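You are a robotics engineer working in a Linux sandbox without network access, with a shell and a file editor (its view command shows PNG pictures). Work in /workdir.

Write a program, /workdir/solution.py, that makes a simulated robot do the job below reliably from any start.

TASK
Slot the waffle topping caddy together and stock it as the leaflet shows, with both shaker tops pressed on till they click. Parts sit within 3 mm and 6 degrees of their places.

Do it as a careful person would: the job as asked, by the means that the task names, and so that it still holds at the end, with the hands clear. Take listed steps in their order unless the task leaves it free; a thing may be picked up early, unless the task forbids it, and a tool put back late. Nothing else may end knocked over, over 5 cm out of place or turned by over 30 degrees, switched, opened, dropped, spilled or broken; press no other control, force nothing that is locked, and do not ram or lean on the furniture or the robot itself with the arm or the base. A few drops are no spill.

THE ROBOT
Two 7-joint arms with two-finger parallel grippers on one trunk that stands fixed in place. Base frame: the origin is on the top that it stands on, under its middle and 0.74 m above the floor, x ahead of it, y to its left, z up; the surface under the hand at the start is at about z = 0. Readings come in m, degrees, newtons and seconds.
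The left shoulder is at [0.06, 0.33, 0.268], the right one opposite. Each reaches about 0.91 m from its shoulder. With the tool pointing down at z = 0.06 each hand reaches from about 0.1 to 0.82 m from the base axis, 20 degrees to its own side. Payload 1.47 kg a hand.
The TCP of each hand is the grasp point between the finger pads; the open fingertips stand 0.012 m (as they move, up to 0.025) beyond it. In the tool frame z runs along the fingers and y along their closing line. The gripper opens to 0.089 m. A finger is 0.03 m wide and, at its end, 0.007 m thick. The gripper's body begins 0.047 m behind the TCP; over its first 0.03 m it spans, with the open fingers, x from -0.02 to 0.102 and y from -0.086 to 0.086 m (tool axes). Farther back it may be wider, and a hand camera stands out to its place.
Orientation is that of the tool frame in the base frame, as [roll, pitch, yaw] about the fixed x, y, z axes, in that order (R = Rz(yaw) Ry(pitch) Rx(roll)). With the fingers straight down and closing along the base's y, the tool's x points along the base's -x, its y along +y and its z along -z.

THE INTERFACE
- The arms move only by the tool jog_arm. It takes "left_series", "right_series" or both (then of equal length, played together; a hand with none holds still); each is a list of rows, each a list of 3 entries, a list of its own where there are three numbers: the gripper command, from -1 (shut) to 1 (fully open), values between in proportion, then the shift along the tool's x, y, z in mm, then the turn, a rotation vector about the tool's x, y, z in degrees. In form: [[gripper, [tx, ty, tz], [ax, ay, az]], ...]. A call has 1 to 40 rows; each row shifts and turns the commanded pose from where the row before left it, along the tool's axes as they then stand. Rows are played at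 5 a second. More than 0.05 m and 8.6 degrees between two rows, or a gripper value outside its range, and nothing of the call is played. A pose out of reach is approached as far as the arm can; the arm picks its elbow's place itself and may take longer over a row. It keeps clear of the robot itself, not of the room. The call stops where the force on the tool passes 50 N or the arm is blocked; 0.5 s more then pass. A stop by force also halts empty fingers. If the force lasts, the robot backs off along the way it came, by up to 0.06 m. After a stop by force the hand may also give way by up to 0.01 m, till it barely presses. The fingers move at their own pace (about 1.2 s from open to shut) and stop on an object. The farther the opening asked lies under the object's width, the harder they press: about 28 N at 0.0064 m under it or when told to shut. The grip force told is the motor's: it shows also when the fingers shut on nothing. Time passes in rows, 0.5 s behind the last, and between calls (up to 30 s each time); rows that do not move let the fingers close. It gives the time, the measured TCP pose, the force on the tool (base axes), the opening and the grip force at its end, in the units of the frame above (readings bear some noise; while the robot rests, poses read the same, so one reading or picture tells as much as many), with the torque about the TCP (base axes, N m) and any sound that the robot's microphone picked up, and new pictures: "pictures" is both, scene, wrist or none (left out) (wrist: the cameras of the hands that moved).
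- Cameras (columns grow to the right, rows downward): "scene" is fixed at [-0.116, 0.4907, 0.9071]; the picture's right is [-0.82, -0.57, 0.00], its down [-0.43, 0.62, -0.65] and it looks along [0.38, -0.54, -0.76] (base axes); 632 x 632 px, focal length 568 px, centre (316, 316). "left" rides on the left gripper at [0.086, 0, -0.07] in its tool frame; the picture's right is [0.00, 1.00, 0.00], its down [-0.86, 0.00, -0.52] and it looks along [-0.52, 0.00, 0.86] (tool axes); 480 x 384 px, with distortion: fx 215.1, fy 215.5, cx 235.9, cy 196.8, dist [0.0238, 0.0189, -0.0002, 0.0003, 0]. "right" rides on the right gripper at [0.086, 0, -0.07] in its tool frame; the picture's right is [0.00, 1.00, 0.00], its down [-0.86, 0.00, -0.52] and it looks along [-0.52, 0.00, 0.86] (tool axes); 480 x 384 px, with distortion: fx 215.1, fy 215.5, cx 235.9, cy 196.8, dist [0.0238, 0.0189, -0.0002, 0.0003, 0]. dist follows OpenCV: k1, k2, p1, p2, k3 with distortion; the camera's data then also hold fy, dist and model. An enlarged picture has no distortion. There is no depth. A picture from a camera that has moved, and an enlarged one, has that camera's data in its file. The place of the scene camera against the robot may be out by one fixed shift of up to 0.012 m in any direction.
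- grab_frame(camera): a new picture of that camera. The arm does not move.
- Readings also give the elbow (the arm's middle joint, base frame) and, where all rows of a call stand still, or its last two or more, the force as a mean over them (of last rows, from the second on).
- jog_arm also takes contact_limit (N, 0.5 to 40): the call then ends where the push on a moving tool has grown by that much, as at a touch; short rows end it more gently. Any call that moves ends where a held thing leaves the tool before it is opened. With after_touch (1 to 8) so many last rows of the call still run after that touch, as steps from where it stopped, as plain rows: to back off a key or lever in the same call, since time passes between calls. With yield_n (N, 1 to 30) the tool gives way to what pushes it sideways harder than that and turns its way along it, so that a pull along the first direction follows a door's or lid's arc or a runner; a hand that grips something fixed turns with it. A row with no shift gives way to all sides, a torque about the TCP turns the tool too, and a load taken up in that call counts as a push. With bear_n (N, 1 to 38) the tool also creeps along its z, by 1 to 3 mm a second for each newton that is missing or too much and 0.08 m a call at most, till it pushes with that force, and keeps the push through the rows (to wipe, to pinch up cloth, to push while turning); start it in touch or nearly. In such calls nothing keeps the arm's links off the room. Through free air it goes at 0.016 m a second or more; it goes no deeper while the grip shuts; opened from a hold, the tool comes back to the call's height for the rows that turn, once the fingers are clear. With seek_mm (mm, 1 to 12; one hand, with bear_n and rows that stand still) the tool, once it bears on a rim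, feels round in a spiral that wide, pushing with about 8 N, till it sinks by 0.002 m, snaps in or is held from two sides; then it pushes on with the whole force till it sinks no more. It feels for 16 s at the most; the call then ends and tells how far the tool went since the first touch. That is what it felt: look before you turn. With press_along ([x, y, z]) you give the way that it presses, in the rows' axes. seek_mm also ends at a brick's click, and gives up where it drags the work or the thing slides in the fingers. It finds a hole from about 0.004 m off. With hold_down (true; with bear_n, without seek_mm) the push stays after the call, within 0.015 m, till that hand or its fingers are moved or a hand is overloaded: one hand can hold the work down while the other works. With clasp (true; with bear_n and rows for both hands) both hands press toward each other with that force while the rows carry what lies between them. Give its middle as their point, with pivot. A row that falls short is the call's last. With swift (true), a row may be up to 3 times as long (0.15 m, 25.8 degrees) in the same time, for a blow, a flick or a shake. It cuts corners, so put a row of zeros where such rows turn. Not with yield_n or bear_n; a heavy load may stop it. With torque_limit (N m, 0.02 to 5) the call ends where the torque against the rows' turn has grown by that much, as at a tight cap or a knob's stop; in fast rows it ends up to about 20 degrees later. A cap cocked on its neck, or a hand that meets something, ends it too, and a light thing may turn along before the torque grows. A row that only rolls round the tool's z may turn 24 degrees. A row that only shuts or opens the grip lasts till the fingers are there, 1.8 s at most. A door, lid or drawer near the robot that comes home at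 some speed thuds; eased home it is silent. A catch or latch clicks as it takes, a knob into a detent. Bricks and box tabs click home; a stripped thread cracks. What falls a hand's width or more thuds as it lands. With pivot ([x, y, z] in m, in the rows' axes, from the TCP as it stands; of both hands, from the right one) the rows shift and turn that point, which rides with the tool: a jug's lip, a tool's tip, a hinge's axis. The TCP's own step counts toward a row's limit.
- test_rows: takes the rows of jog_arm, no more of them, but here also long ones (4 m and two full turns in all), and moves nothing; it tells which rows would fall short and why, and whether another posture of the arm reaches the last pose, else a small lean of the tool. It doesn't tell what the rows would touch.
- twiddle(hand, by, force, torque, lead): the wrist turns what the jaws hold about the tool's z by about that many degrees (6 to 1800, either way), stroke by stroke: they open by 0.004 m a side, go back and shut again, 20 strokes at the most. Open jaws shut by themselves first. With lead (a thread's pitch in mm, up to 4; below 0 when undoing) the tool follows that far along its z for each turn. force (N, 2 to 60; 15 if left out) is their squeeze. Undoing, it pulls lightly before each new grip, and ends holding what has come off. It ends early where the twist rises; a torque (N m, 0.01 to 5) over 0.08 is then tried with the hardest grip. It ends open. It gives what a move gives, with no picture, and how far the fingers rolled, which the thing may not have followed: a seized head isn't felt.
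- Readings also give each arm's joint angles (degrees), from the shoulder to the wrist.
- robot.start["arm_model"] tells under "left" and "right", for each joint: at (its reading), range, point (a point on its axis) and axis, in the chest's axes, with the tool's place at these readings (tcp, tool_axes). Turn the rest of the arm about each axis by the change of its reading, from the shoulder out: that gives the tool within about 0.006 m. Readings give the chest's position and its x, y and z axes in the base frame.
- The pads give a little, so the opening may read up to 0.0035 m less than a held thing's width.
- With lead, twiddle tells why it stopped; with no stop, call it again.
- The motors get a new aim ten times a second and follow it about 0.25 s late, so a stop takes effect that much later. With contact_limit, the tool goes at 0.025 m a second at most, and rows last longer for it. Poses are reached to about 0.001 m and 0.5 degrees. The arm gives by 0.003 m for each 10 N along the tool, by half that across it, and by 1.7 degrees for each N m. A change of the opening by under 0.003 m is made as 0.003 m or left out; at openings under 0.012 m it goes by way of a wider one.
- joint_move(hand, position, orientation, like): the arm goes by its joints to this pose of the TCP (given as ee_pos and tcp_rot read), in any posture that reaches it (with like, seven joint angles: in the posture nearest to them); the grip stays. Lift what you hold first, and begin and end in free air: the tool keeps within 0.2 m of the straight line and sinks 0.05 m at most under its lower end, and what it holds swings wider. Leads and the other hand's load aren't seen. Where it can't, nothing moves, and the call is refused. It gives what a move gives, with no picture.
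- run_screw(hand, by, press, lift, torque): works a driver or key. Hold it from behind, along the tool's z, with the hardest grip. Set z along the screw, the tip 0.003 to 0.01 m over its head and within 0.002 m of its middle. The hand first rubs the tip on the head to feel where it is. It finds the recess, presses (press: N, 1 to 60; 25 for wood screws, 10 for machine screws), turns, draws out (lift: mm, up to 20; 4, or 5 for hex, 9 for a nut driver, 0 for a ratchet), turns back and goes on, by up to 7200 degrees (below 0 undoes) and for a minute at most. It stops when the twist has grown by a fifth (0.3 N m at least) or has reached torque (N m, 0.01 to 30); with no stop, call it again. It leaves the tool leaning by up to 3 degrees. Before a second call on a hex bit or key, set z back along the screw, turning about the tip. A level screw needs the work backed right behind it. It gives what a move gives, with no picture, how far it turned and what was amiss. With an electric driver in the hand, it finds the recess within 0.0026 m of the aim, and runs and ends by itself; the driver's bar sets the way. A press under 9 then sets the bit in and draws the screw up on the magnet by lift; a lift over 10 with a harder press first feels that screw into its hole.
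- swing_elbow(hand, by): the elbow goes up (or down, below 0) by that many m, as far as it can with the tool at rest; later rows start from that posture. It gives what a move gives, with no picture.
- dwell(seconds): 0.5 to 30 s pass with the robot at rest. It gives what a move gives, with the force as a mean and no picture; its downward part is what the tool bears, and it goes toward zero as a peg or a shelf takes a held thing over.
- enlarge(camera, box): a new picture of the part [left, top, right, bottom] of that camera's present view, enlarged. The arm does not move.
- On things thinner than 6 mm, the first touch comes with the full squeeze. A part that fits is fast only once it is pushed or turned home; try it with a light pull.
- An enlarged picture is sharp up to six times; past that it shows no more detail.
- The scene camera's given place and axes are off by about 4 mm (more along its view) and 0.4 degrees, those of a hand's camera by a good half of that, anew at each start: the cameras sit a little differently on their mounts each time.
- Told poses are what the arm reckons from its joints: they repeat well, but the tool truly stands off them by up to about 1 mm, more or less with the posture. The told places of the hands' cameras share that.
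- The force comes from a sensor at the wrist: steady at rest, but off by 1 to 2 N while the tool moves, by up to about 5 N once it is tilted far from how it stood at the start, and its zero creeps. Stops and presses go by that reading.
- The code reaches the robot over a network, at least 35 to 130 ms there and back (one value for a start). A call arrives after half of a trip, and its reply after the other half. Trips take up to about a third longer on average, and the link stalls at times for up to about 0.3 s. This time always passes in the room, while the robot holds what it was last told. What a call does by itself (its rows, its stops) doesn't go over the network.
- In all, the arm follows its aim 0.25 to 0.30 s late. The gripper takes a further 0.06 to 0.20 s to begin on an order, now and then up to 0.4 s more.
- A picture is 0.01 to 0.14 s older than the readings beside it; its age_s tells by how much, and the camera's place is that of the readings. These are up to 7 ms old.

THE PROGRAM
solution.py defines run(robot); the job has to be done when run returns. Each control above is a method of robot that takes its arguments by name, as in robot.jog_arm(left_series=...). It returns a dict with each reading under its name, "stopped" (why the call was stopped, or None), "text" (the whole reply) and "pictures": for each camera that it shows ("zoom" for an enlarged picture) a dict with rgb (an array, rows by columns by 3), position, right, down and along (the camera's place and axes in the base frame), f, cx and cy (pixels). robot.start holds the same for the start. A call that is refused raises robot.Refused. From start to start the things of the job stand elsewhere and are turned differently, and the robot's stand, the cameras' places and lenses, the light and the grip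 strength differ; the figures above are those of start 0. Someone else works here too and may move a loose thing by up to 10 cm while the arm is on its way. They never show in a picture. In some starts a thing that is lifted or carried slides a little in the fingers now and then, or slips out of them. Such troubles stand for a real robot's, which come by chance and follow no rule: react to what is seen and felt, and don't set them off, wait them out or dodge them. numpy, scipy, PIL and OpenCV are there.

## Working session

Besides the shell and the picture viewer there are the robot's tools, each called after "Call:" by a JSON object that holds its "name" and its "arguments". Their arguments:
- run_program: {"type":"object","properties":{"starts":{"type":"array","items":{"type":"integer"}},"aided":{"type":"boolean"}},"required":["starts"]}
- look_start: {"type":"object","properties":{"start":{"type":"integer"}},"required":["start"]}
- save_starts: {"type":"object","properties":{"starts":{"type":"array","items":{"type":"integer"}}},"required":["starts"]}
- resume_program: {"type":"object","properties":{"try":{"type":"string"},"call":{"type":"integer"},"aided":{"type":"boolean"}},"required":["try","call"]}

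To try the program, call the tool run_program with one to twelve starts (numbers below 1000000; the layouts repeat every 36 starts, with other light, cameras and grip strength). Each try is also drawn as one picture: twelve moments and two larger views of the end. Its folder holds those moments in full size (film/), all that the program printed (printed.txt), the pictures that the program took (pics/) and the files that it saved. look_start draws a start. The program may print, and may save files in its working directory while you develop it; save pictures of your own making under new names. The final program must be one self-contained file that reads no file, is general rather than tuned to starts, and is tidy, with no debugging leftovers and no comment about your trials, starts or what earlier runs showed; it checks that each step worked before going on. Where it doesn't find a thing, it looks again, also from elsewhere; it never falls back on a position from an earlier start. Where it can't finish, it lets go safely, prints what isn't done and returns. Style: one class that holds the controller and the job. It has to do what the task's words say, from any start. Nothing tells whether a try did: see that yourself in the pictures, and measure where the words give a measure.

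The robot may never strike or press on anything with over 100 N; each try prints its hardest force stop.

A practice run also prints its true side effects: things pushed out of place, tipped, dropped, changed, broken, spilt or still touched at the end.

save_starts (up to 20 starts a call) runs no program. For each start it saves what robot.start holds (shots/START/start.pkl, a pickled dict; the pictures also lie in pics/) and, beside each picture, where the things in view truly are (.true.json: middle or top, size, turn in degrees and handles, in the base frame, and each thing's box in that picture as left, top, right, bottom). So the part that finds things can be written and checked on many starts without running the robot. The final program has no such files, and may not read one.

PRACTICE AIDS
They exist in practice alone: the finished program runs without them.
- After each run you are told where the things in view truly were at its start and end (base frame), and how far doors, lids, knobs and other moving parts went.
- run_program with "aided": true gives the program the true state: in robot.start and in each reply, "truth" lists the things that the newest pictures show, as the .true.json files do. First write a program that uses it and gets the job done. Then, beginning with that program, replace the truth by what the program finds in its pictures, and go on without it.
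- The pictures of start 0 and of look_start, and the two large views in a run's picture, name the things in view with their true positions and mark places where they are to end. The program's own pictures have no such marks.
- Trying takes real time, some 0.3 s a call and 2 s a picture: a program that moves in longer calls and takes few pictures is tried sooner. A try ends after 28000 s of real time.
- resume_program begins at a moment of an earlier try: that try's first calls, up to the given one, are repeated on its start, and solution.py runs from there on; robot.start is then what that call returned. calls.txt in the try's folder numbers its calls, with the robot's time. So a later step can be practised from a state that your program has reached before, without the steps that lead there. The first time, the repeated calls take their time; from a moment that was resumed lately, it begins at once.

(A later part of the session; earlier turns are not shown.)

```bash
cd /workdir && cat src/30_see.py
```

```text
    # ------------------------------------------------------------------ seeing

    @staticmethod
    def camera_pose(picture):
        pose = frame(*1000 * np.array(picture["position"]))
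        pose[:3, :3] = Rotation.from_matrix(np.array([picture[axis] for axis in ("right", "down", "along")]).T).as_matrix()
        return pose

    def look(self, hand, points=None):
        """An undistorted picture from a hand's camera, enlarged as far as keeps the given points in it."""
        lens = self.robot.start["pictures"][hand]
        size = np.array(lens["rgb"].shape[1::-1])
        low, high = np.zeros(2), size
        if points is not None:
            seen = carried(inverse(self.tool(hand) @ self.mount[hand]), points)
            pixels = np.clip(lens["f"] * seen[:, :2] / np.maximum(seen[:, 2:], 1) + (lens["cx"], lens["cy"]), 0, size)
            half = size / 2 * np.clip(np.max(np.ptp(pixels, axis=0) / size), 1 / 6, 1)
            middle = np.clip((pixels.min(0) + pixels.max(0)) / 2, half, size - half)
            low, high = middle - half, middle + half
        picture = self.robot.enlarge(camera=hand, box=[int(round(v)) for v in (*low, *high)])["pictures"]["zoom"]
        return self.view(hand, picture)

    def view(self, hand, picture):
        told = self.camera_pose(picture)
        return SimpleNamespace(hand=hand, rgb=np.asarray(picture["rgb"], np.float32), told=told, tool=told @ inverse(self.mount[hand]),
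                               gap=self.gap(hand), f=picture["f"], centre=np.array([picture["cx"], picture["cy"]]) - 0.5)

    def camera(self, view):
        return view.told @ self.mount_error[view.hand]

    @staticmethod
    def pixels(view, seen):
        """Where points of the camera's frame lie in a view."""
        return view.f * seen[..., :2] / np.maximum(seen[..., 2:], 1) + view.centre

    @staticmethod
    def sample(image, pixels):
        pixels = pixels.astype(np.float32)
        return cv2.remap(image, pixels[..., 0], pixels[..., 1], cv2.INTER_LINEAR, borderMode=cv2.BORDER_REPLICATE)

    def likeness(self, hand, rgb, colour, faint=False):
        """How well pixels match a colour, or a faint shade of it, from 0 to 1; colours are taken against the table's."""
        logs = np.log(rgb + 4) - self.table_colour[hand]
        light, chroma = logs[..., 1], logs[..., ::2] - logs[..., 1:2]
        saturation = norm(chroma, axis=-1)
        if colour == "table":
            return ramp(saturation, 0.11, 0.06) * ramp(light, -0.8, -0.55) * ramp(light, 0.36, 0.24)
        if colour == "white":
            return ramp(norm(chroma - (0.035, -0.055), axis=-1), 0.11, 0.07) * ramp(light, 0.1, 0.32)
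        hue, tolerance, least, most = COLOURS[colour]
        if faint:
            tolerance, least = 1.3 * tolerance, 0.17
        off = np.abs(wrapped(np.degrees(np.arctan2(chroma[..., 1], chroma[..., 0])) - hue))
        return ramp(off, 1.3 * tolerance, 0.8 * tolerance) * ramp(saturation, 0.7 * least, 1.1 * least) * ramp(saturation, 1.1 * most, 0.9 * most)

    @staticmethod
    @lru_cache
    def edges(kind):
        """Points along the edges of a thing, each with its direction and the normals of the two faces that meet there."""
        if kind in PLATES:
            thickness, half = PLATES[kind]
            outline = [(-x, z) for x, z in half] + half[::-1]
            rings = np.array([[(x, y, z) for x, z in outline] for y in (-thickness / 2, thickness / 2)], float)
        else:
            angles = np.radians(np.arange(0, 360, 8))
            rings = np.array([np.c_[r * np.cos(angles), r * np.sin(angles), 0 * angles + z] for r, z in PROFILES[kind]])
        following = np.roll(rings, -1, axis=1)
        cap = np.broadcast_to(rings[-1].mean(0) - rings[0].mean(0), rings[:1].shape)
        faces = np.concatenate([-cap, np.cross(following - rings, np.roll(rings, -1, axis=0) - rings)[:-1], cap])
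        faces /= norm(faces, axis=-1, keepdims=True)
        sides = faces[1:-1]
        lines = np.concatenate([np.stack([following, rings, faces[:-1], faces[1:]], 2).reshape(-1, 4, 3),
                                np.stack([rings[:-1], rings[1:], np.roll(sides, 1, axis=1), sides], 2).reshape(-1, 4, 3)])
        if kind == "base":
            corners = np.array([(x * INNER_X, y * INNER_Y, RIM) for x, y in ((1, 1), (-1, 1), (-1, -1), (1, -1))])
            inner = [(b, a, (0, 0, 1), np.cross((0, 0, 1), b - a) / norm(b - a)) for a, b in zip(corners, np.roll(corners, -1, 0))]
            lines = np.concatenate([lines, inner])
        found = []
        for start, end, one, other in lines:
            length = norm(end - start)
            count = max(int(length / (1.2 if length < 20 and kind in PLATES else 3)), 1) * bool(start[0] or end[0])
            found += [(start + (end - start) * (i + 0.5) / count, (end - start) / length, one, other) for i in range(count)]
        return np.array(found)

    @staticmethod
    @lru_cache
    def section(kind):
        """A map, four cells to the mm, of the half outline of a thing."""
        half = PLATES[kind][1] if kind in PLATES else PROFILES[kind]
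        corners = np.rint(4 * (np.array([(0, half[0][1]), *half, (0, half[-1][1])]) + (0, 1))).astype(np.int32)
        return cv2.erode(cv2.fillPoly(np.zeros((560, 560), np.uint8), [corners], 1), np.ones((3, 3))) > 0

    def within(self, kind, points):
        """Which points of a thing's own frame lie inside it."""
        x, y, z = np.moveaxis(points, -1, 0)
        cells = np.clip(np.rint(4 * np.array([z + 1, np.abs(x) if kind in PLATES else np.hypot(x, y)])), 0, 559).astype(int)
        return self.section(kind)[tuple(cells)] & (kind in ROUND or np.abs(y) < PLATES[kind][0] / 2 - 0.3)

    def hidden(self, view, thing, pose, points):
        """Which points of a thing are hidden in a view by the gripper, by other things or by the thing itself."""
        eye = carried(inverse(pose), self.camera(view)[:3, 3])
        rays = points[:, None] + np.linspace(0.1, 1, 30)[:, None] ** 2 * (eye - points)[:, None]
        x, y, z = np.moveaxis(carried(inverse(view.tool) @ pose, rays), -1, 0)
        outward = np.abs(y) - view.gap / 2
        ends = tip_reach(view.gap) + 3 - 36 * (outward > 15) - 0.6 * np.maximum(outward - 15, 0)
        covered = (np.abs(x) < 18) & (outward > -1.5) & (z < ends) | (x < 40) & (z < -42)
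        covered |= (carried(pose, rays)[..., 2] < height_of("rest")) & (thing.colour == "wood" and slant(pose) < 10)
        prisms = self.prisms((thing.name, "rest"), near=(carried(pose, (0, 0, 0)), 350))
        beside, above = self.separation(carried(pose, rays).reshape(-1, 3), prisms)
        covered |= (np.maximum(beside, above) < -0.5).any(1).reshape(x.shape)
        return (covered | self.within(thing.kind, rays) & (thing.kind != "base")).any(1)

    def measure(self, view, thing, pose, reach):
        """Finds the edges of the picture that lie within reach of a thing's edges, square to them."""
        camera = self.camera(view)
        points, along, one, other = self.edges(thing.kind).transpose(1, 0, 2)
        sight = carried(inverse(pose), camera[:3, 3]) - points
        front = np.stack([np.sum(sight * one, 1), np.sum(sight * other, 1)]) > 0
        bend = np.sum(one * other, 1, keepdims=True)
        inner = (thing.kind == "base") & np.all(np.abs(points[:, :2]) < (99, 63), 1)
        outline = (front[0] != front[1]) | inner
        crease = front.all(0) & (bend[:, 0] < 0.9) & (thing.kind != "base")
        to_camera = inverse(camera) @ pose
        at = self.pixels(view, carried(to_camera, points))
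        keep = (outline | crease) & (np.sum(np.cross(one, other) * along, 1) > 0)
        keep &= np.all((at > 4) & (at < np.array(view.rgb.shape[1::-1]) - 5), 1)
        keep[keep] = ~self.hidden(view, thing, pose, points[keep])
        if keep.sum() < 8:
            return None
        inward = np.where(front[0, :, None], bend * one - other, bend * other - one)[keep]
        points, at, outline = points[keep], at[keep], outline[keep]
        tangent = self.pixels(view, carried(to_camera, points + along[keep])) - at
        length = norm(tangent, axis=1, keepdims=True)
        tangent /= length + 1e-9
        normal = tangent[:, ::-1] * (1, -1)
        normal *= -np.sign(np.sum(normal * (self.pixels(view, carried(to_camera, points + inward)) - at), 1, keepdims=True))
        scale = view.f / np.median(carried(to_camera, points)[:, 2])
        steps = np.arange(-int(reach * scale) - 6, int(reach * scale) + 7)
        smooth = cv2.GaussianBlur(view.rgb ** 2, (0, 0), 0.7)
        line = at[:, None] + steps[:, None] * normal[:, None]
        linear = np.mean([self.sample(smooth, line + side * tangent[:, None]) for side in (-2, -1, 0, 1, 2)], 0)
        profile = np.sqrt(linear)
        slope = norm(np.roll(linear, -1, 1) - np.roll(linear, 1, 1), axis=2)
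        before, after = np.roll(slope, 1, 1), np.roll(slope, -1, 1)
        contrast = 75 * slope / ((profile.mean(2) + 5) * (profile.mean(2) + 50))
        strength = contrast ** 2 / (contrast ** 2 + 60) * (slope >= before) * (slope > after)
        strength[:, :3] = strength[:, -3:] = 0
        if thing.colour in COLOURS:
            glare, light = ramp(profile[..., 0], 244, 252), np.log(profile.mean(2) + 4)
            like = np.maximum(self.likeness(view.hand, profile, thing.colour, faint=True), glare * (thing.colour == "wood"))
            darker = ramp(np.roll(light, 3, 1) - np.roll(light, -3, 1), 0.05, 0.3)
            gate = np.roll(like, 2, 1) * np.where(outline[:, None], np.maximum(1 - np.roll(like, -3, 1), darker), 0.7)
            strength *= np.maximum(gate, 0.6 * (thing.kind in ROUND))
        offset = steps + np.clip((after - before) / (2 * (2 * slope - before - after) + 1e-6), -0.5, 0.5)
        return SimpleNamespace(view=view, points=points, at=at, normal=normal, scale=scale, steps=steps, offset=offset,
                               strength=strength, weight=ramp(length[:, 0] / scale, 0, 0.6))

    def match(self, views, thing, placing, spread, search=True):
        """Fits a thing's edges to views.

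        placing(values) gives the thing's pose and the error of the camera's mount; spread tells how far each
        value may be from zero. Returns the values and the share of the edges that was found.
        """
        spread, values, quality = np.array(spread, float), np.zeros(len(spread)), 0.0

        def moved(m, trial):
            pose, error = placing(trial)
            return np.sum((self.pixels(m.view, carried(inverse(m.view.told @ error) @ pose, m.points)) - m.at) * m.normal, 1)

        for window in ((None, 1.5, 0.7, 0.4) if search else (3.0, 3.0, 1.5, 0.7, 0.4)):
            reach = 2 * spread.max() if window is None else 3 * window
            measured = [m for m in (self.measure(view, thing, placing(values)[0], reach) for view in views) if m]
            if not measured:
                return values, 0.0
            rates = [np.stack([moved(m, values + step) - moved(m, values) for step in np.eye(len(values)) / 10], 1) * 10 for m in measured]
            if window is None:
                values = self.best_on_grid(measured, rates, spread)
                continue
            change = np.zeros(len(values))
            for _ in range(5):
                normal, pull, found = np.diag(3 / spread ** 2), -3 * (values / spread ** 2), []
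                for m, rate in zip(measured, rates):
                    sigma = max(window * m.scale, 0.9)
                    miss = m.offset - (moved(m, values) + rate @ change)[:, None]
                    support = m.strength * np.exp(-(miss / sigma) ** 2 / 2)
                    best = np.arange(len(miss)), support.argmax(1)
                    weight = m.weight * support[best] / sigma ** 2
                    normal += rate.T @ (rate * weight[:, None])
                    pull += rate.T @ (weight * (miss[best] + rate @ change))
                    found.append(np.c_[support[best] * m.weight, m.weight])
                change = np.linalg.solve(normal, pull)
            values = values + change
            quality = np.divide(*np.vstack(found).sum(0))
        return values, quality

    @staticmethod
    def best_on_grid(measured, rates, spread):
        """The values within their spread at which the most edges are met."""
        travel = np.sqrt(np.mean(np.vstack([rate / m.scale for m, rate in zip(measured, rates)]) ** 2, 0))
        axes = [np.linspace(-s, s, 2 * min(int(s * t / 0.7) + 1, 10) + 1) for s, t in zip(spread, travel)]
        grid = np.stack(np.meshgrid(*axes), -1).reshape(-1, len(spread))
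        score = np.zeros(len(grid))
        for m, rate in zip(measured, rates):
            width = 2 * int(0.7 * m.scale) + 1
            near = cv2.GaussianBlur(cv2.dilate(m.strength, np.ones((1, width))), (2 * width + 1, 1), 0) * m.weight[:, None]
            index = np.clip(np.rint(grid @ rate.T).astype(int) - m.steps[0], 0, len(m.steps) - 1)
            score += near[np.arange(len(near)), index].sum(1)
        return grid[np.argmax(score * (1 - 0.03 * np.sum((grid / spread) ** 2, 1)))]

    def match_holes(self, view, thing, placing, spread):
        """Fits the ring of holes in a shaker top to a view, as match does with edges."""
        spread = np.array(spread, float)

        def on_face(values, pixels):
            camera = inverse(placing(values)[0] @ frame(z=height_of(thing.kind))) @ self.camera(view)
            rays = np.c_[(pixels - view.centre) / view.f, np.ones(len(pixels))] @ camera[:3, :3].T
            return camera[:2, 3] - rays[:, :2] * camera[2, 3] / rays[:, 2:]

        size = view.f / norm(carried(placing(0 * spread)[0], (0, 0, height_of(thing.kind))) - view.told[:3, 3])
        light = np.log(view.rgb.mean(2) + 4)
        spots = cv2.GaussianBlur(light, (0, 0), 1.4 * size) - cv2.GaussianBlur(light, (0, 0), 0.5 * size)
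        rows, columns = np.nonzero((spots > 0.05) & (spots == cv2.dilate(spots, np.ones((2 * int(1.2 * size) + 1,) * 2))))
        dy, dx = np.gradient(spots)
        bends = np.c_[np.gradient(dx, axis=1)[rows, columns], np.gradient(dy, axis=0)[rows, columns]]
        pixels = np.c_[columns, rows] - np.clip(np.c_[dx[rows, columns], dy[rows, columns]] / np.minimum(bends, -1e-6), -1, 1)
        pixels = pixels[(bends.max(1) < 0.2 * bends.min(1)) & (norm(on_face(0 * spread, pixels), axis=1) < 2 * spread.max() + 12)]
        if len(pixels) < 7:
            return 0 * spread, 0.0
        places = on_face(0 * spread, pixels)
        middles = box_points(*[(-2 * spread.max(), 2 * spread.max())] * 2, (0, 0), 0.5)[::2, :2]
        misses = np.abs(norm(places - middles[:, None], axis=2) - HOLE_RING)
        ring = pixels[misses[np.exp(-misses ** 2).sum(1).argmax()] < 1.3]
        if len(ring) < 7:
            return 0 * spread, 0.0

        def residuals(values):
            holes = on_face(values, ring) @ (1, 1j)
            phase = np.mean(np.exp(12j * np.angle(holes)))
            return np.r_[np.abs(holes) - HOLE_RING, np.angle(np.exp(12j * np.angle(holes)) / phase) * HOLE_RING / 12, 0.05 * values / spread]

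        values = least_squares(lambda v: np.r_[residuals(v)[:len(ring)], 0.05 * v / spread], 0 * spread, loss="soft_l1", f_scale=0.2).x
        fit = least_squares(residuals, values, loss="cauchy", f_scale=0.15)
        return fit.x, np.sum(np.hypot(*fit.fun[:2 * len(ring)].reshape(2, -1)) < 0.5) / 12

    def refine(self, view, thing, spread, about=0.0):
        """A thing's pose from a view and how well it fits; spread gives its play along and about its axes at a height."""
        free = np.flatnonzero(spread)

        def placing(values):
            return thing.pose @ frame(z=about) @ nudge(values @ np.eye(6)[free]) @ frame(z=-about), self.mount_error[view.hand]

        if thing.kind in ("top", "capped"):
            values, quality = self.match_holes(view, thing, placing, np.array(spread)[free])
        else:
            values, quality = self.match([view], thing, placing, np.array(spread)[free])
        return placing(values)[0], quality

    def look_at(self, hand, thing, margin=12):
        """A picture that is filled by a thing and a margin round it."""
        length, width = np.max([(abs(x) + a + r, abs(y) + b + r) for x, y, a, b, r, _ in PRISMS[thing.kind]], 0) + margin
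        return self.look(hand, carried(thing.pose, box_points((-length, length), (-width, width), (0, height_of(thing.kind)), 999)))

    def locate(self, hand, thing, shift=10.0, spin=4.0):
        """Brings the pose of a standing thing up to date, and tells whether the thing was there."""
        spread = (shift, shift, 7 * (hand not in self.calibrated), 0, 0, spin * (thing.kind not in ROUND))
        pose, quality = self.refine(self.look_at(hand, thing, shift + 6), thing, spread)
        if quality < GOOD_FIT[thing.kind]:
            return False
        pose = at_height(pose, thing.pose[2, 3])
        if thing.kind == "base":
            for part in self.things.values():
                if part.placed:
                    part.pose = pose @ inverse(thing.pose) @ part.pose
        thing.pose = pose
        return True

    def see_load(self, hand):
        """The pose in which a hand's camera sees its load, or None."""
        thing = self.load[hand]
        view = self.look_at(hand, thing)
        for slide, pitch in ((6, 2), (12, 12)):
            pose, quality = self.refine(view, thing, (slide, 1, slide + 2, 0, pitch, 0.5 * (thing.kind not in ROUND)), GRIPS[thing.kind][2])
            if quality >= GOOD_FIT[thing.kind]:
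                return pose
        return None

    def measure_grasp(self, hand):
        """How the hand holds its load just now: the tool's pose in the frame of the thing."""
        thing, pose = self.load[hand], self.see_load(hand)
        if pose is None:
            raise RuntimeError(f"the {thing.name} sits askew in the {hand} hand")
        thing.pose = pose @ inverse(thing.distortion)
        return inverse(thing.pose) @ self.tool(hand)

    def calibrate(self, hand):
        """Finds how a hand's camera truly sits, from views of the base from many sides and heights."""
        base = self.things["base"]
        azimuth, _, _ = self.polar(hand, base.pose)
        over = frame(*base.pose[:2, 3], 250, azimuth)
        poses = [over @ frame(yaw=twist) @ pointing_down(0) for twist in (-120, -60, 0, 60, 120)]
        poses += [at_height(pose, 130) for pose in poses[::-1]]
        poses = [pose for pose in poses if self.strain(hand, pose) < 6
                 and self.clearance(carried(pose, self.hand_points(20)), self.prisms()) > 20]
        if len(poses) < 3:
            return
        self.use(hand)
        self.overlook(hand, base.pose)
        self.opening[hand], views = 20, []
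        for pose in poses:
            way = self.way_to(hand, pose)
            if self.reaches(hand, way):
                self.go(hand, way)
                if not views and not self.locate(hand, base):
                    raise RuntimeError("the base isn't where it was")
                views.append(self.look_at(hand, base))

        def placing(values):
            return base.pose @ frame(*values[:2], 0, values[2]), self.mount_error[hand] @ nudge(values[3:])

        for _ in range(3 * (len(views) >= 3)):
            values, quality = self.match(views, base, placing, (5, 5, 2, 3, 3, 3, 0.3, 0.3, 0.3), search=False)
            base.pose, self.mount_error[hand] = placing(values)
        if len(views) >= 3 and quality >= GOOD_FIT["base"]:
            self.calibrated.append(hand)
        else:
            self.mount_error[hand] = np.eye(4)
```

```bash
cd /workdir && cat src/40_find.py
```

```text
    # ----------------------------------------------------------------- finding

    def trust(self, view):
        """How much each pixel of a view tells: nothing where the gripper is, and most straight down."""
        rows, columns = np.indices(view.rgb.shape[:2])
        rays = np.dstack([columns - view.centre[0], rows - view.centre[1], 0 * rows + view.f])
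        trust = (np.minimum(rays @ view.told[2, :3] / norm(rays, axis=2), 0) ** 2).astype(np.float32)
        for part in self.gripper_parts(view.gap):
            outline = self.pixels(view, carried(inverse(view.told) @ view.tool, part))
            cv2.fillConvexPoly(trust, cv2.convexHull(outline.astype(np.int32)), 0)
        return cv2.erode(trust, np.ones((9, 9)))

    def homography(self, view, height, area):
        """Maps the cells of a level plane over an area, which is given by its corners, to the pixels of a view."""
        plane = inverse(self.camera(view)) @ frame(*area[0], height)
        lens = np.array([[view.f, 0, view.centre[0]], [0, view.f, view.centre[1]], [0, 0, 1]])
        return lens @ plane[:3, [0, 1, 3]] * (MAP_STEP, MAP_STEP, 1)

    def flatten(self, view, image, height, area):
        """An image of a view as it falls on a level plane."""
        size = [round(side / MAP_STEP) + 1 for side in np.subtract(area[1], area[0])]
        return cv2.warpPerspective(image.astype(np.float32), self.homography(view, height, area), size, flags=cv2.INTER_LINEAR | cv2.WARP_INVERSE_MAP)

    def learn_table_colour(self, hand, views):
        """Takes the commonest colour in front of the robot for that of the table."""
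        samples = []
        for view in views:
            flat = self.flatten(view, np.dstack([np.log(view.rgb + 4), self.trust(view)]), 0, ((60, -420), (440, 420)))
            samples.append(flat[cv2.erode(flat[..., 3], np.ones((3, 3))) > 0.3, :3])
        samples = np.vstack(samples)
        middle = np.median(samples, 0)
        for width in (0.15, 0.08, 0.05):
            off = samples - middle
            middle = np.median(samples[(np.ptp(off, axis=1) < width) & (np.abs(off[:, 1]) < 0.5)], 0)
        self.table_colour[hand] = middle.astype(np.float32)

    def colour_maps(self, views, colour, heights, area):
        """For each height, a map of the share of the views that show a colour there."""
        images = [np.dstack([self.likeness(v.hand, v.rgb, colour), np.ones(v.rgb.shape[:2])]) * self.trust(v)[..., None] for v in views]
        sums = [sum(self.flatten(view, image, height, area) for view, image in zip(views, images)) for height in heights]
        return [total[..., 0] / (total[..., 1] + 0.15) for total in sums]

    def circle_map(self, views, radius, height, area):
        """A map of how clearly the views show a level circle round each point."""
        total = 0
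        for view in views:
            flat = self.flatten(view, np.dstack([np.log(cv2.GaussianBlur(view.rgb, (0, 0), 0.8).mean(2) + 4), self.trust(view)]), height, area)
            dy, dx = np.gradient(flat[..., 0])
            trust = cv2.erode(flat[..., 1], np.ones((3, 3)))
            weight = trust / (dx ** 2 + dy ** 2 + 0.02 ** 2)
            total += np.dstack([(dx ** 2 - dy ** 2) * weight, 2 * dx * dy * weight, trust])
        y, x = np.mgrid[-9:10, -9:10] * MAP_STEP
        ring, angle = ramp(np.abs(np.hypot(x, y) - radius), 6, 2), 2 * np.arctan2(y, x)
        return sum(cv2.filter2D(total[..., i] / (total[..., 2] + 0.15), -1, ring * wave(angle) / ring.sum())
                   for i, wave in enumerate((np.cos, np.sin)))

    def candidates(self, views, thing, area):
        """The likeliest poses for a thing: its layers show its colour, bare table is round it, and nothing else stands there."""
        layers = np.array([(x, y, 1, 0, *rest) for x, y, *rest in PATTERNS[thing.kind]], float)
        heights = layers[:, -1] + thing.pose[2, 3]
        table = self.colour_maps(views, "table", [0], area)[0]
        maps = self.colour_maps(views, thing.colour, heights, area)
        if thing.kind == "bottle":
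            maps[-1:] = self.colour_maps(views, "white", heights[-1:], area)
        extent = int(np.max(np.hypot(layers[:, 4], np.abs(layers[:, 1]) + layers[:, 5]) + layers[:, 6] + 35) / MAP_STEP)
        y, x = np.mgrid[-extent:extent + 1, -extent:extent + 1] * MAP_STEP
        best, best_yaw = np.zeros_like(table), np.zeros_like(table)
        for yaw in [0] if thing.kind in ROUND else range(-180, 0, 4):
            beside, _ = self.separation(carried(frame(yaw=-yaw), np.c_[x.ravel(), y.ravel(), 0 * x.ravel()]), layers)
            beside = beside.T.reshape(-1, *x.shape)
            around = (beside.min(0) > 8) * (beside.min(0) < 32) * 1.0
            around /= around.sum()
            masks = [mask / mask.sum() - around * (thing.colour != "table") for mask in ramp(beside, 2, -2)]
            score = np.prod([np.maximum(cv2.filter2D(layer, -1, mask), 0.02) for layer, mask in zip(maps, masks)], 0) ** (1 / len(maps))
            if thing.kind == "top":
                score = ramp(score, 0.2, 0.6) * self.circle_map(views, layers[0, -2], heights[0], area)
            score *= ramp(cv2.filter2D(table, -1, around), 0.1, 0.45)
            best_yaw[score > best] = yaw
            best = np.maximum(best, score)
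        places = map_places(best.shape, area)
        likely = best > 0.15
        room = self.separation(places[likely], self.prisms((thing.name, "rest")))[0].min(1)
        best[likely] *= room > np.max(layers[:, 5] + layers[:, 6]) + (20 if thing.kind == "divider" else -8)
        found = []
        while best.max() > 0.15 and len(found) < 5:
            row, column = np.unravel_index(best.argmax(), best.shape)
            found.append(frame(*places[row, column, :2], thing.pose[2, 3], best_yaw[row, column]))
            cv2.circle(best, (int(column), int(row)), extent * 2 // 3, 0, -1)
        return found

    def colour_volume(self, views, thing, colour, area):
        """How far the views speak for (1) or against (-1) a colour at each cell over an area, where no known thing hides it."""
        heights = np.arange(0, 200, MAP_STEP)
        shape = self.flatten(views[0], views[0].rgb, 0, area).shape[:2]
        spots = map_places(shape, area).reshape(-1, 3)
        unlike = [other.name for other in self.things.values() if other.colour != colour]
        reliefs = np.dstack([self.relief(spots, self.prisms((thing.name, *without)), 4, 3).reshape(shape) for without in ((), unlike)])
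        votes = weights = 0
        for view in views:
            ground = np.zeros((*view.rgb.shape[:2], 2))
            for height in heights:
                met = cv2.warpPerspective(reliefs, self.homography(view, height, area), view.rgb.shape[1::-1], flags=cv2.INTER_NEAREST) > height
                ground[met] = height
            vote = 2 * self.likeness(view.hand, view.rgb, colour) - 1
            vote = np.where((ground[..., 1] > 0) & (ground[..., 1] >= ground[..., 0]), np.minimum(vote, 0.3), vote)
            image = np.dstack([vote, self.trust(view), ground[..., 0]])
            vote, trust, hiding = np.moveaxis([self.flatten(view, image, height, area) for height in heights], -1, 0)
            trust = trust * (hiding <= heights[:, None, None])
            votes, weights = votes + vote * trust, weights + trust
        return np.where(self.table_room(spots).reshape(shape) > 0, (votes - 0.1) / (weights + 0.2), -1)

    def fallen_candidates(self, views, thing, area):
        """The likeliest poses for a thing that may lie any way up: its inside shows its colours and its surroundings don't."""
        chance, middle = np.random.default_rng(0), np.array([0, 0, height_of(thing.kind) / 2])
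        half = np.abs(self.edges(thing.kind)[:, 0] - middle).max(0) + 12
        points = chance.uniform(-1, 1, (500, 3)) * half * (1, thing.kind in ROUND, 1)
        inside = self.within(thing.kind, points + middle)
        white = np.any([np.abs(points[:, 2] + middle[2] - (a + b) / 2) < (b - a) / 2 for a, b in WHITE_BANDS.get(thing.kind, [(0, 0)])], 0) & inside
        weight = np.where(inside, 1 / inside.sum(), -0.5 / (~inside).sum())
        volume = np.array([self.colour_volume(views, thing, colour, area).T for colour in (thing.colour, "white")])
        volume = np.pad(volume, [(0, 0)] + [(1, 1)] * 3, constant_values=-1)
        origin = np.r_[area[0], 0] - MAP_STEP

        def rating(places, spins):
            placed = places[:, None] + points @ spins.transpose(0, 2, 1)
            cells = np.clip(np.rint((placed - origin) / MAP_STEP).astype(int), (0, 0, 1), np.array(volume.shape[1:]) - 1)
            sunk = np.maximum(-placed[:, inside, 2].min(1), 0)
            return volume[(white.astype(int), *np.moveaxis(cells, -1, 0))] @ weight - sunk / 40

        odds = np.exp(8 * volume[0].ravel())
        places = origin + MAP_STEP * np.transpose(np.unravel_index(chance.choice(odds.size, 6000, p=odds / odds.sum()), volume[0].shape))
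        spins = Rotation.from_quat(chance.normal(size=(len(places), 4))).as_matrix()
        scores = rating(places, spins)
        for size, count in zip(np.geomspace(12, 0.8, 150), np.geomspace(1500, 60, 150).astype(int)):
            places, spins, scores = (array[np.argsort(-scores)[:count]] for array in (places, spins, scores))
            moves = chance.normal(0, size, (2, count, 3)) * chance.random((2, count, 1))
            trial = places + moves[0], spins @ Rotation.from_rotvec(moves[1] / 35).as_matrix()
            rated = rating(*trial)
            better = rated > scores
            places[better], spins[better], scores[better] = trial[0][better], trial[1][better], rated[better]
        found = []
        for index in np.argsort(-scores):
            pose = frame(*places[index]) @ turn(*rotation_vector(spins[index])) @ frame(*-middle)
            if all(norm(pose[:3, 3] - other[:3, 3]) > 12 for other in found):
                found.append(pose)
        self.scores = np.sort(scores)[::-1]
        return found[:4]

    def overlook(self, hand, pose, twist=0.0):
        """Takes a hand high up to where its camera looks down on a place."""
        azimuth, distance, _ = self.polar(hand, pose)
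        radius = np.clip(distance, 260, 480)
        lean = -np.clip((distance - radius) / 8, 0, 25)
        return self.fly(hand, self.around_shoulder(hand, azimuth, radius, 370, twist) @ pointing_down(lean))

    def nearest_hand(self, pose):
        loaded = [hand for hand in HANDS if self.load[hand]]
        return min(loaded or HANDS, key=lambda hand: self.polar(hand, pose)[1] + 200 * (hand != self.hand))

    def find(self, thing, views, area):
        """Finds a thing in views of an area and makes sure of it with a closer look."""
        last_seen = thing.pose
        for thing.pose in self.candidates(views, thing, area):
            hand = self.nearest_hand(thing.pose)
            self.use(hand)
            if self.overlook(hand, thing.pose) and self.locate(hand, thing, 12, 5):
                thing.lost = False
                return True
        thing.pose = last_seen
        return False

    def survey(self):
        """Views of the whole table."""
        views = []
        for hand in [hand for hand in HANDS if self.load[hand]] or HANDS:
            self.use(hand)
            seen = [self.look(hand) for azimuth, radius, lean in SURVEY[hand]
                    if self.fly(hand, self.around_shoulder(hand, azimuth, radius, 420) @ pointing_down(lean))]
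            if hand not in self.table_colour:
                self.learn_table_colour(hand, seen)
            views += seen
        return views

    def search(self, thing):
        """Looks for a lost thing round the place where it was last seen, then over the whole table."""
        x, y = thing.pose[:2, 3]
        hand = self.nearest_hand(thing.pose)
        self.use(hand)
        for pause in (2, 5):
            self.overlook(hand, thing.pose)
            self.wait(pause)
            spots = [shifted(frame(x, y), *frame(yaw=angle)[:2, 0] * 90) for angle in (0, 120, 240)]
            views = [self.look(hand) for spot in spots if self.overlook(hand, spot)]
            if views and self.find(thing, views, ((x - 240, y - 240), (x + 240, y + 240))):
                return
        if not self.find(thing, self.survey(), WORK_AREA):
            raise RuntimeError(f"the {thing.name} can't be found")

    def take_stock(self):
        """Finds all parts, the leaflet and the bare table, and sets the cameras right."""
        wanted = [("base", "base", "brown", 0), ("board", "board", "wood", REST_FLOOR), *((name, "divider", "wood", REST_FLOOR) for name in DIVIDERS),
                  *((name, kind, colour, 0) for name, (kind, colour, _, _) in STOCK.items() if colour != "white"),
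                  ("sign", "sign", "green", 0), ("sugar shaker", "shaker", "white", 0), *((name, "top", "table", 0) for name in TOPS)]
        for name, kind, colour, z in [("leaflet", "leaflet", "white", 0), *wanted]:
            self.add(name, kind, frame(z=z), colour).lost = True
        for _ in range(2):
            views = self.survey()
            self.find_leaflet(views)
            for name, _, _, _ in wanted:
                if self.things[name].lost:
                    self.find(self.things[name], views, WORK_AREA)
            missing = [name for name, _, _, _ in wanted if self.things[name].lost]
            if not missing:
                break
        else:
            raise RuntimeError("not found: " + ", ".join(missing))
        first, second, board = (self.things[name] for name in (*DIVIDERS, "board"))
        if apart(first.pose, board.pose) < apart(second.pose, board.pose):
            first.pose, second.pose = second.pose, first.pose
        self.add("rest", "rest", at_height(second.pose, 0))
        self.map_table(views)
        for hand in sorted(HANDS, key=lambda hand: hand != self.hand):
            self.calibrate(hand)
        if not self.calibrated:
            raise RuntimeError("no camera gets a good view of the base")

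    def find_leaflet(self, views):
        leaflet = self.things["leaflet"]
        for pose in self.candidates(views, leaflet, ((300, -1100), (1000, 500)))[:1]:
            leaflet.pose, leaflet.lost = pose, False

    def map_table(self, views):
        """Maps how far each place is from where the table ends or carries something that isn't part of the job."""
        table = self.colour_maps(views, "table", [0], WORK_AREA)[0] > 0.4
        beside, _ = self.separation(map_places(table.shape, WORK_AREA)[~table], self.prisms(("leaflet", "post", "left arm", "right arm")))
        table[~table] = beside.min(1) < 60
        self.bare_table = MAP_STEP * cv2.distanceTransform(table.astype(np.uint8), cv2.DIST_L2, 5)
```

```bash
cd /workdir && cat src/50_job.py
```

```text
    # ---------------------------------------------------------------- handling

    @staticmethod
    def hover_height(thing):
        """How far over its grip the hand stands to look at a thing."""
        return height_of(thing.kind) - GRIPS[thing.kind][2] + 25

    @staticmethod
    def sight_height(thing):
        """How far over its seat a part is held while the seat is measured."""
        return {"top": 75, "sign": 40}.get(thing.kind, ENTRY[thing.kind] + 12)

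    def crowded_by_board(self, thing):
        """The way from the handle board to a divider that stands so close that the knuckles don't fit between."""
        board = self.things["board"]
        if thing.kind == "divider" and not board.placed:
            offset = carried(inverse(thing.pose), board.pose[:3, 3])
            if abs(offset[1]) < 75 and abs(offset[0]) < 100:
                return -np.sign(offset[1]) * thing.pose[:3, 1]
        return None

    def approach(self, thing, option):
        """The tool's poses for taking a thing: where it looks, the way near, the way down to the grip and the way out."""
        pick, away = thing.pose @ frame(yaw=option.spin) @ option.grasp, self.crowded_by_board(thing)
        look = shifted(pick, z=self.hover_height(thing))
        if away is None:
            return SimpleNamespace(look=look, near=[shifted(look, z=-15)], down=[pick], out=[shifted(pick, z=12 + 2 * thing.pose[2, 3])])

        # Next to the handle board the tool comes tilted away from it, so that a knuckle passes the handle's bar.
        def tilted(angle, about):
            return frame(*about) @ turn(*np.cross((0, 0, 1), away) * angle) @ frame(*-about) @ pick

        steep, held = tilted(12, carried(pick, (0, 0, tip_reach(6))) + (0, 0, 8)), tilted(4, thing.pose[:3, 3])
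        drawn = held @ frame(z=-20)
        return SimpleNamespace(look=shifted(look, z=70), near=[shifted(steep, *away * side + (0, 0, up)) for side, up in ((12, 80), (12, 22), (0, 21))],
                               down=[shifted(steep, z=5), held], out=[drawn, shifted(drawn, *away * 14 + (0, 0, 12)), shifted(pick, *away * 24 + (0, 0, 45))])

    def choose(self, thing, goals, hands):
        """Brings the hand that can best take a thing to one of its goals over the thing, and returns how it will do so."""
        options = self.options(thing, goals, hands)
        for hand in dict.fromkeys(option.hand for option in options):
            own = [(option, self.approach(thing, option)) for option in options if option.hand == hand][:80]
            self.use(hand)
            self.overlook(hand, thing.pose, np.clip(self.polar(hand, own[0][1].look)[2], -120, 120))
            self.set_fingers(hand, self.opening_for(thing))
            takes = {}
            for option, poses in own:
                there, key = self.way_to(hand, poses.look), (option.spin, option.lean)
                taking = [*there, *poses.near, *poses.down, *poses.out]
                if key not in takes:
                    takes[key] = self.reaches(hand, taking)
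                if not takes[key]:
                    continue
                over = shifted(option.goal, z=self.sight_height(thing)) @ option.grasp
                onward = self.route(hand, taking[-1], over, self.envelope(hand, option.grasp, thing.kind), self.prisms((thing.name,)))
                if self.reaches(hand, [*taking, *onward, option.goal @ option.grasp]):
                    self.go(hand, there)
                    return option
        return None

    def confirm(self, hand, thing, play):
        """Makes sure that a thing still stands within some play of where it was last seen."""
        before = thing.pose
        thing.lost = not self.locate(hand, thing)
        if thing.lost or apart(thing.pose, before) > play:
            raise RuntimeError(f"the {thing.name} has moved")

    def grip(self, thing, option):
        """Shuts the fingers on a thing, coming from the place to look at it."""
        hand = option.hand
        self.confirm(hand, thing, 8)
        self.wait(1.5)
        self.confirm(hand, thing, 2.5)
        thing.tried.append((hand, option.lean))
        poses = self.approach(thing, option)
        self.go(hand, [*poses.near[:-1], shifted(poses.near[-1], z=4)], 15)
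        self.settle(hand, poses.near[-1], np.array([0, 0, tip_reach(self.opening[hand])]), 0.8)
        if not self.move(hand, poses.down, 5, contact_limit=5) or norm(self.tool(hand)[:3, 3] - poses.down[-1][:3, 3]) > 3:
            self.move(hand, poses.near[::-1], 8)
            raise RuntimeError(f"the {hand} hand can't get to the {thing.name}")
        self.set_fingers(hand, 0)
        if abs(self.gap(hand) - GRIPS[thing.kind][0] + 1) > 3.2:
            raise RuntimeError(f"the {hand} hand missed the {thing.name}")
        centred = self.tool(hand) @ inverse(option.grasp)
        x, _, z = carried(inverse(centred), thing.pose[:3, 3])
        thing.pose, thing.placed, self.load[hand] = centred @ frame(x, 0, z), False, thing
        # A squeezed thing looks displaced; by how much is seen while it still stands.
        seen = self.see_load(hand) if thing.kind in ROUND else None
        thing.distortion = np.eye(4) if seen is None else inverse(thing.pose) @ seen
        return poses.out

    def take(self, thing, goals, hands):
        """Picks a thing up so that it can be set at one of its goals, and returns how; None if no arm can do both."""
        option = self.choose(thing, goals, hands)
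        if option:
            self.go(option.hand, self.grip(thing, option), 7)
        return option

    def release(self, hand):
        thing, self.load[hand] = self.load[hand], None
        self.set_fingers(hand, GRIPS[thing.kind][0] + (5.5 if thing.kind in ROUND else 9))
        self.lift(hand, self.hover_height(thing), 8)

    def set_down(self, hand, spots):
        """Stands what a hand holds on the table, at the first of some spots that it can reach."""
        thing = self.load[hand]
        grasp = inverse(thing.pose) @ self.tool(hand)
        for spot in spots:
            way = self.way_to(hand, shifted(spot, z=14) @ grasp)
            if self.clearance(carried(spot @ grasp, self.hand_points(60)), self.prisms((thing.name,))) > 3 and self.reaches(hand, way + [spot @ grasp]):
                self.carry(hand, way[-1])
                self.lower(hand, 35, 2, 4)
                thing.pose = frame(*thing.pose[:2, 3], 0, bearing(thing.pose[:, 0]))
                return self.release(hand)
        raise RuntimeError(f"there is no room to set the {thing.name} down")

    def let_go(self):
        """Empties the hand that is in use, gently, and takes it up."""
        hand = self.hand
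        thing = self.load[hand]
        if thing:
            with suppress(RuntimeError):
                self.set_down(hand, sorted(self.free_spots(thing, 3), key=lambda spot: self.strain(hand, spot @ inverse(thing.pose) @ self.tool(hand))))
        if self.load[hand]:
            with suppress(RuntimeError):
                self.lower(hand, 300, 5, 4)
            thing.lost, self.load[hand] = True, None
        if self.opening[hand] == 0:
            self.set_fingers(hand, self.gap(hand) + 8)
        self.move(hand, [at_height(self.aim[hand], max(self.aim[hand][2, 3], 200))], 10)

    # --------------------------------------------------------------------- job

    def seats(self, thing):
        """What a part goes into, and the poses in the frame of that in which the part is in its place."""
        if thing.name in DIVIDERS:
            return self.things["base"], [frame(GROOVE_X * DIVIDERS[thing.name], 0, FLOOR, yaw) for yaw in (90, -90)]
        if thing.name in STOCK:
            _, _, column, row = STOCK[thing.name]
            return self.things["base"], [frame(column * CELL_X, row * CELL_Y, FLOOR, 90 * row)]
        if thing.name in TOPS:
            return self.things[TOPS[thing.name]], [frame(z=TOP_SEAT, yaw=yaw) for yaw in (0, 30, -30)]
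        if thing.name == "sign":
            return self.things["board"], [frame(z=SIGN_SEAT, yaw=yaw) for yaw in (0, 180)]
        return self.things["base"], [frame(z=FLOOR, yaw=yaw) for yaw in (0, 180)]

    def sight(self, hand, thing, anchor, seat):
        """Holds a part over its seat and measures both; returns the seat's pose and how the part is held."""
        base = self.things["base"]
        for _ in range(3):
            grasp = inverse(thing.pose) @ self.tool(hand)
            self.carry(hand, anchor.pose @ seat @ frame(10 * (thing.name in STOCK), 0, self.sight_height(thing)) @ grasp)
            grasp, before = self.measure_grasp(hand), base.pose
            if not self.locate(hand, base, 5, 2):
                base.lost = True
                self.search(base)
            elif apart(base.pose, before) < 4 and anchor is base:
                return base.pose @ seat, grasp
            elif apart(base.pose, before) < 4:
                play = (3, 3, 0, 0, 0, 0) if anchor.kind in ROUND else (0, 1.5, 0, 1, 0, 1)
                pose, quality = self.refine(self.look_at(hand, anchor), anchor, play)
                return (pose if quality >= GOOD_FIT[anchor.kind] else anchor.pose) @ seat, grasp
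        raise RuntimeError("the base doesn't stay in its place")

    def insert(self, hand, thing, anchor, seat):
        """Lowers a held part into its seat, feeling for the way in with light taps."""
        entry = ENTRY[thing.kind]
        for x, y in TAPS:
            goal, grasp = self.sight(hand, thing, anchor, seat)

            def height():
                return (self.tool(hand) @ inverse(grasp))[2, 3] - goal[2, 3]

            self.settle(hand, shifted(goal @ frame(x, y), z=entry + 4) @ grasp, inverse(grasp)[:3, 3])
            if self.lower(hand, 12 if thing.kind == "board" else 8.5, 1, 3):
                if height() < 12 or self.lower(hand, height() - 5, 3, 8):
                    if thing.name in STOCK:
                        drift = (self.tool(hand) @ inverse(grasp) - goal)[:2, 3]
                        self.move(hand, [shifted(self.aim[hand], *-drift, -1)], 1, contact_limit=5)
                    self.lower(hand, height() + 4, 1, 5)
                if height() < 3.5:
                    return
            self.lift(hand, entry + 8 - height(), 5)
        raise RuntimeError(f"the {thing.name} doesn't go in")

    def press(self, top):
        """Presses a shaker top with the shut fingertips, harder and harder until it clicks."""
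        hand = self.hand
        self.set_fingers(hand, 0)
        poses = [frame(*top.pose[:2, 3], FLOOR + TOP_SEAT + height_of("top") + tip_reach(0), yaw) @ pointing_down(0) for yaw in range(0, 360, 15)]
        poses.sort(key=lambda pose: self.strain(hand, pose) + norm(rotation_vector(inverse(pose) @ self.aim[hand])) / 100)
        ways = (self.way_to(hand, shifted(pose, z=10)) for pose in poses[:8])
        way = next((way for way in ways if self.reaches(hand, way + [shifted(way[-1], z=-20)])), None)
        if way is None:
            raise RuntimeError(f"the {top.name} is out of reach for pressing")
        self.go(hand, way)
        self.lower(hand, 16, 1.5, 4)
        clicked = False
        for force in (10, 16, 22, 28, 33, 38):
            self.move(hand, [self.aim[hand]] * 5, bear_n=force)
            clicked = any("snap" in line or "click" in line for line in self.reading["text"].split("\n") if line.startswith("heard"))
            if clicked:
                break
        self.aim[hand] = self.tool(hand)
        self.lift(hand, 50)
        if not clicked:
            raise RuntimeError(f"the {top.name} didn't click")

    def free(self, thing):
        """Moves a part that is hard to get at to where there is room round it."""
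        if thing.kind == "divider" and thing.pose[2, 3] == REST_FLOOR:
            return self.slide_rest(thing)
        option = self.take(thing, self.free_spots(thing, 3), HANDS)
        if option:
            self.set_down(option.hand, [option.goal])

    def slide_rest(self, divider):
        """Draws the rest a little away from the robot by the handle board that stands in it."""
        board = self.things["board"]
        away = min((divider.pose[:2, 3] - axis for axis, _ in self.columns()), key=norm)
        shift = frame(*away / norm(away) * self.rest_play)
        option = self.rest_play and self.choose(board, [shift @ board.pose @ frame(yaw=yaw) for yaw in (0, 180)], self.calibrated)
        if option:
            self.grip(board, option)
            self.rest_play = 0
            for thing in (self.things[name] for name in ("rest", *DIVIDERS)):
                thing.pose = thing.pose if thing.placed else shift @ thing.pose
            self.go(option.hand, [shift @ self.aim[option.hand]], 2)
            self.release(option.hand)

    def make_room(self):
        """Frees the parts that would be hard to get at when their turn comes, with the caddy grown up beside them."""
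        parts = [self.things[name] for name in STEPS]
        poses, hemmed_in = [thing.pose for thing in parts], []
        for thing in parts:
            anchor, seats = self.seats(thing)
            options = self.options(thing, [anchor.pose @ seat for seat in seats], self.calibrated)
            if not options or options[0].cost > 18:
                hemmed_in.append(thing)
            thing.pose = anchor.pose @ seats[0]
        for thing, pose in zip(parts, poses):
            thing.pose = pose
        for thing in hemmed_in:
            self.attempt(thing, self.free)

    def bring(self, thing):
        """Takes a part from where it stands and puts it in its place."""
        anchor, seats = self.seats(thing)
        option = self.take(thing, [anchor.pose @ seat for seat in seats], self.calibrated)
        if option is None:
            self.free(thing)
            raise RuntimeError(f"no arm could bring the {thing.name} to its place in one go")
        seat = inverse(anchor.pose) @ option.goal
        self.insert(option.hand, thing, anchor, seat)
        thing.pose, thing.placed = anchor.pose @ seat, True
        self.release(option.hand)

    def peer_down(self, hand, thing):
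        """Takes a hand's camera straight over a part of the caddy, if it gets there."""
        for twist in (0, 45, -45, 90, -90):
            pose = frame(yaw=bearing(self.aim[hand][:, 0]) + twist) @ pointing_down(-15)
            pose = shifted(pose, *at_height(thing.pose, 305)[:3, 3] - (pose @ self.mount[hand])[:3, 3])
            way = self.way_to(hand, pose)
            if self.column_room(carried(pose, self.envelope(hand))).min() > 10 and self.reaches(hand, way):
                return self.go(hand, way)

    def check(self, thing):
        """Makes sure by sight that a part sits in its place."""
        base = self.things["base"]
        seat = inverse(base.pose) @ thing.pose
        loose = thing.name in (*STOCK, "sign")
        tolerance = min(1.9 + 0.2 * len(thing.tried), 2.6) if loose else 4
        for again in (False, True):
            if again:
                self.peer_down(self.hand, thing)
            self.locate(self.hand, base, 4, 1.5)
            thing.pose = base.pose @ seat
            seen = self.locate(self.hand, thing, 1 if thing.colour == "wood" else 5, 2)
            if seen and apart(thing.pose, base.pose @ seat) < tolerance:
                thing.pose = base.pose @ seat
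                return
        thing.placed, thing.lost = False, not seen
        raise RuntimeError(f"the {thing.name} isn't in its place")

    def fit(self, thing):
        """Does one step of the leaflet."""
        if not thing.placed:
            self.bring(thing)
        self.check(thing)
        if thing.name in TOPS:
            self.press(thing)

    def attempt(self, thing, action):
        """Does something with a part, and tries again where it goes wrong."""
        for _ in range(7):
            try:
                if thing.lost:
                    self.search(thing)
                return action(thing)
            except RuntimeError as trouble:
                print(f"Trying again, as {trouble}.")
                self.let_go()
        raise RuntimeError(f"all attempts with the {thing.name} failed")

    def work(self):
        """Does the job, or as much of it as can be done."""
        remaining = list(STEPS)
        try:
            self.take_stock()
            self.make_room()
            for name in STEPS:
                self.attempt(self.things[name], self.fit)
                if name in TOPS:
                    del self.things[name]
                    self.things[TOPS[name]].kind = "capped"
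                    self.attempt(self.things[TOPS[name]], self.fit)
                remaining.remove(name)
        except (RuntimeError, self.robot.Refused) as trouble:
            print(f"Stopped, as {trouble}. Not done: {', '.join(remaining)}.")
        for hand in HANDS:
            self.park(hand)


def run(robot):
    CaddyJob(robot).work()
```

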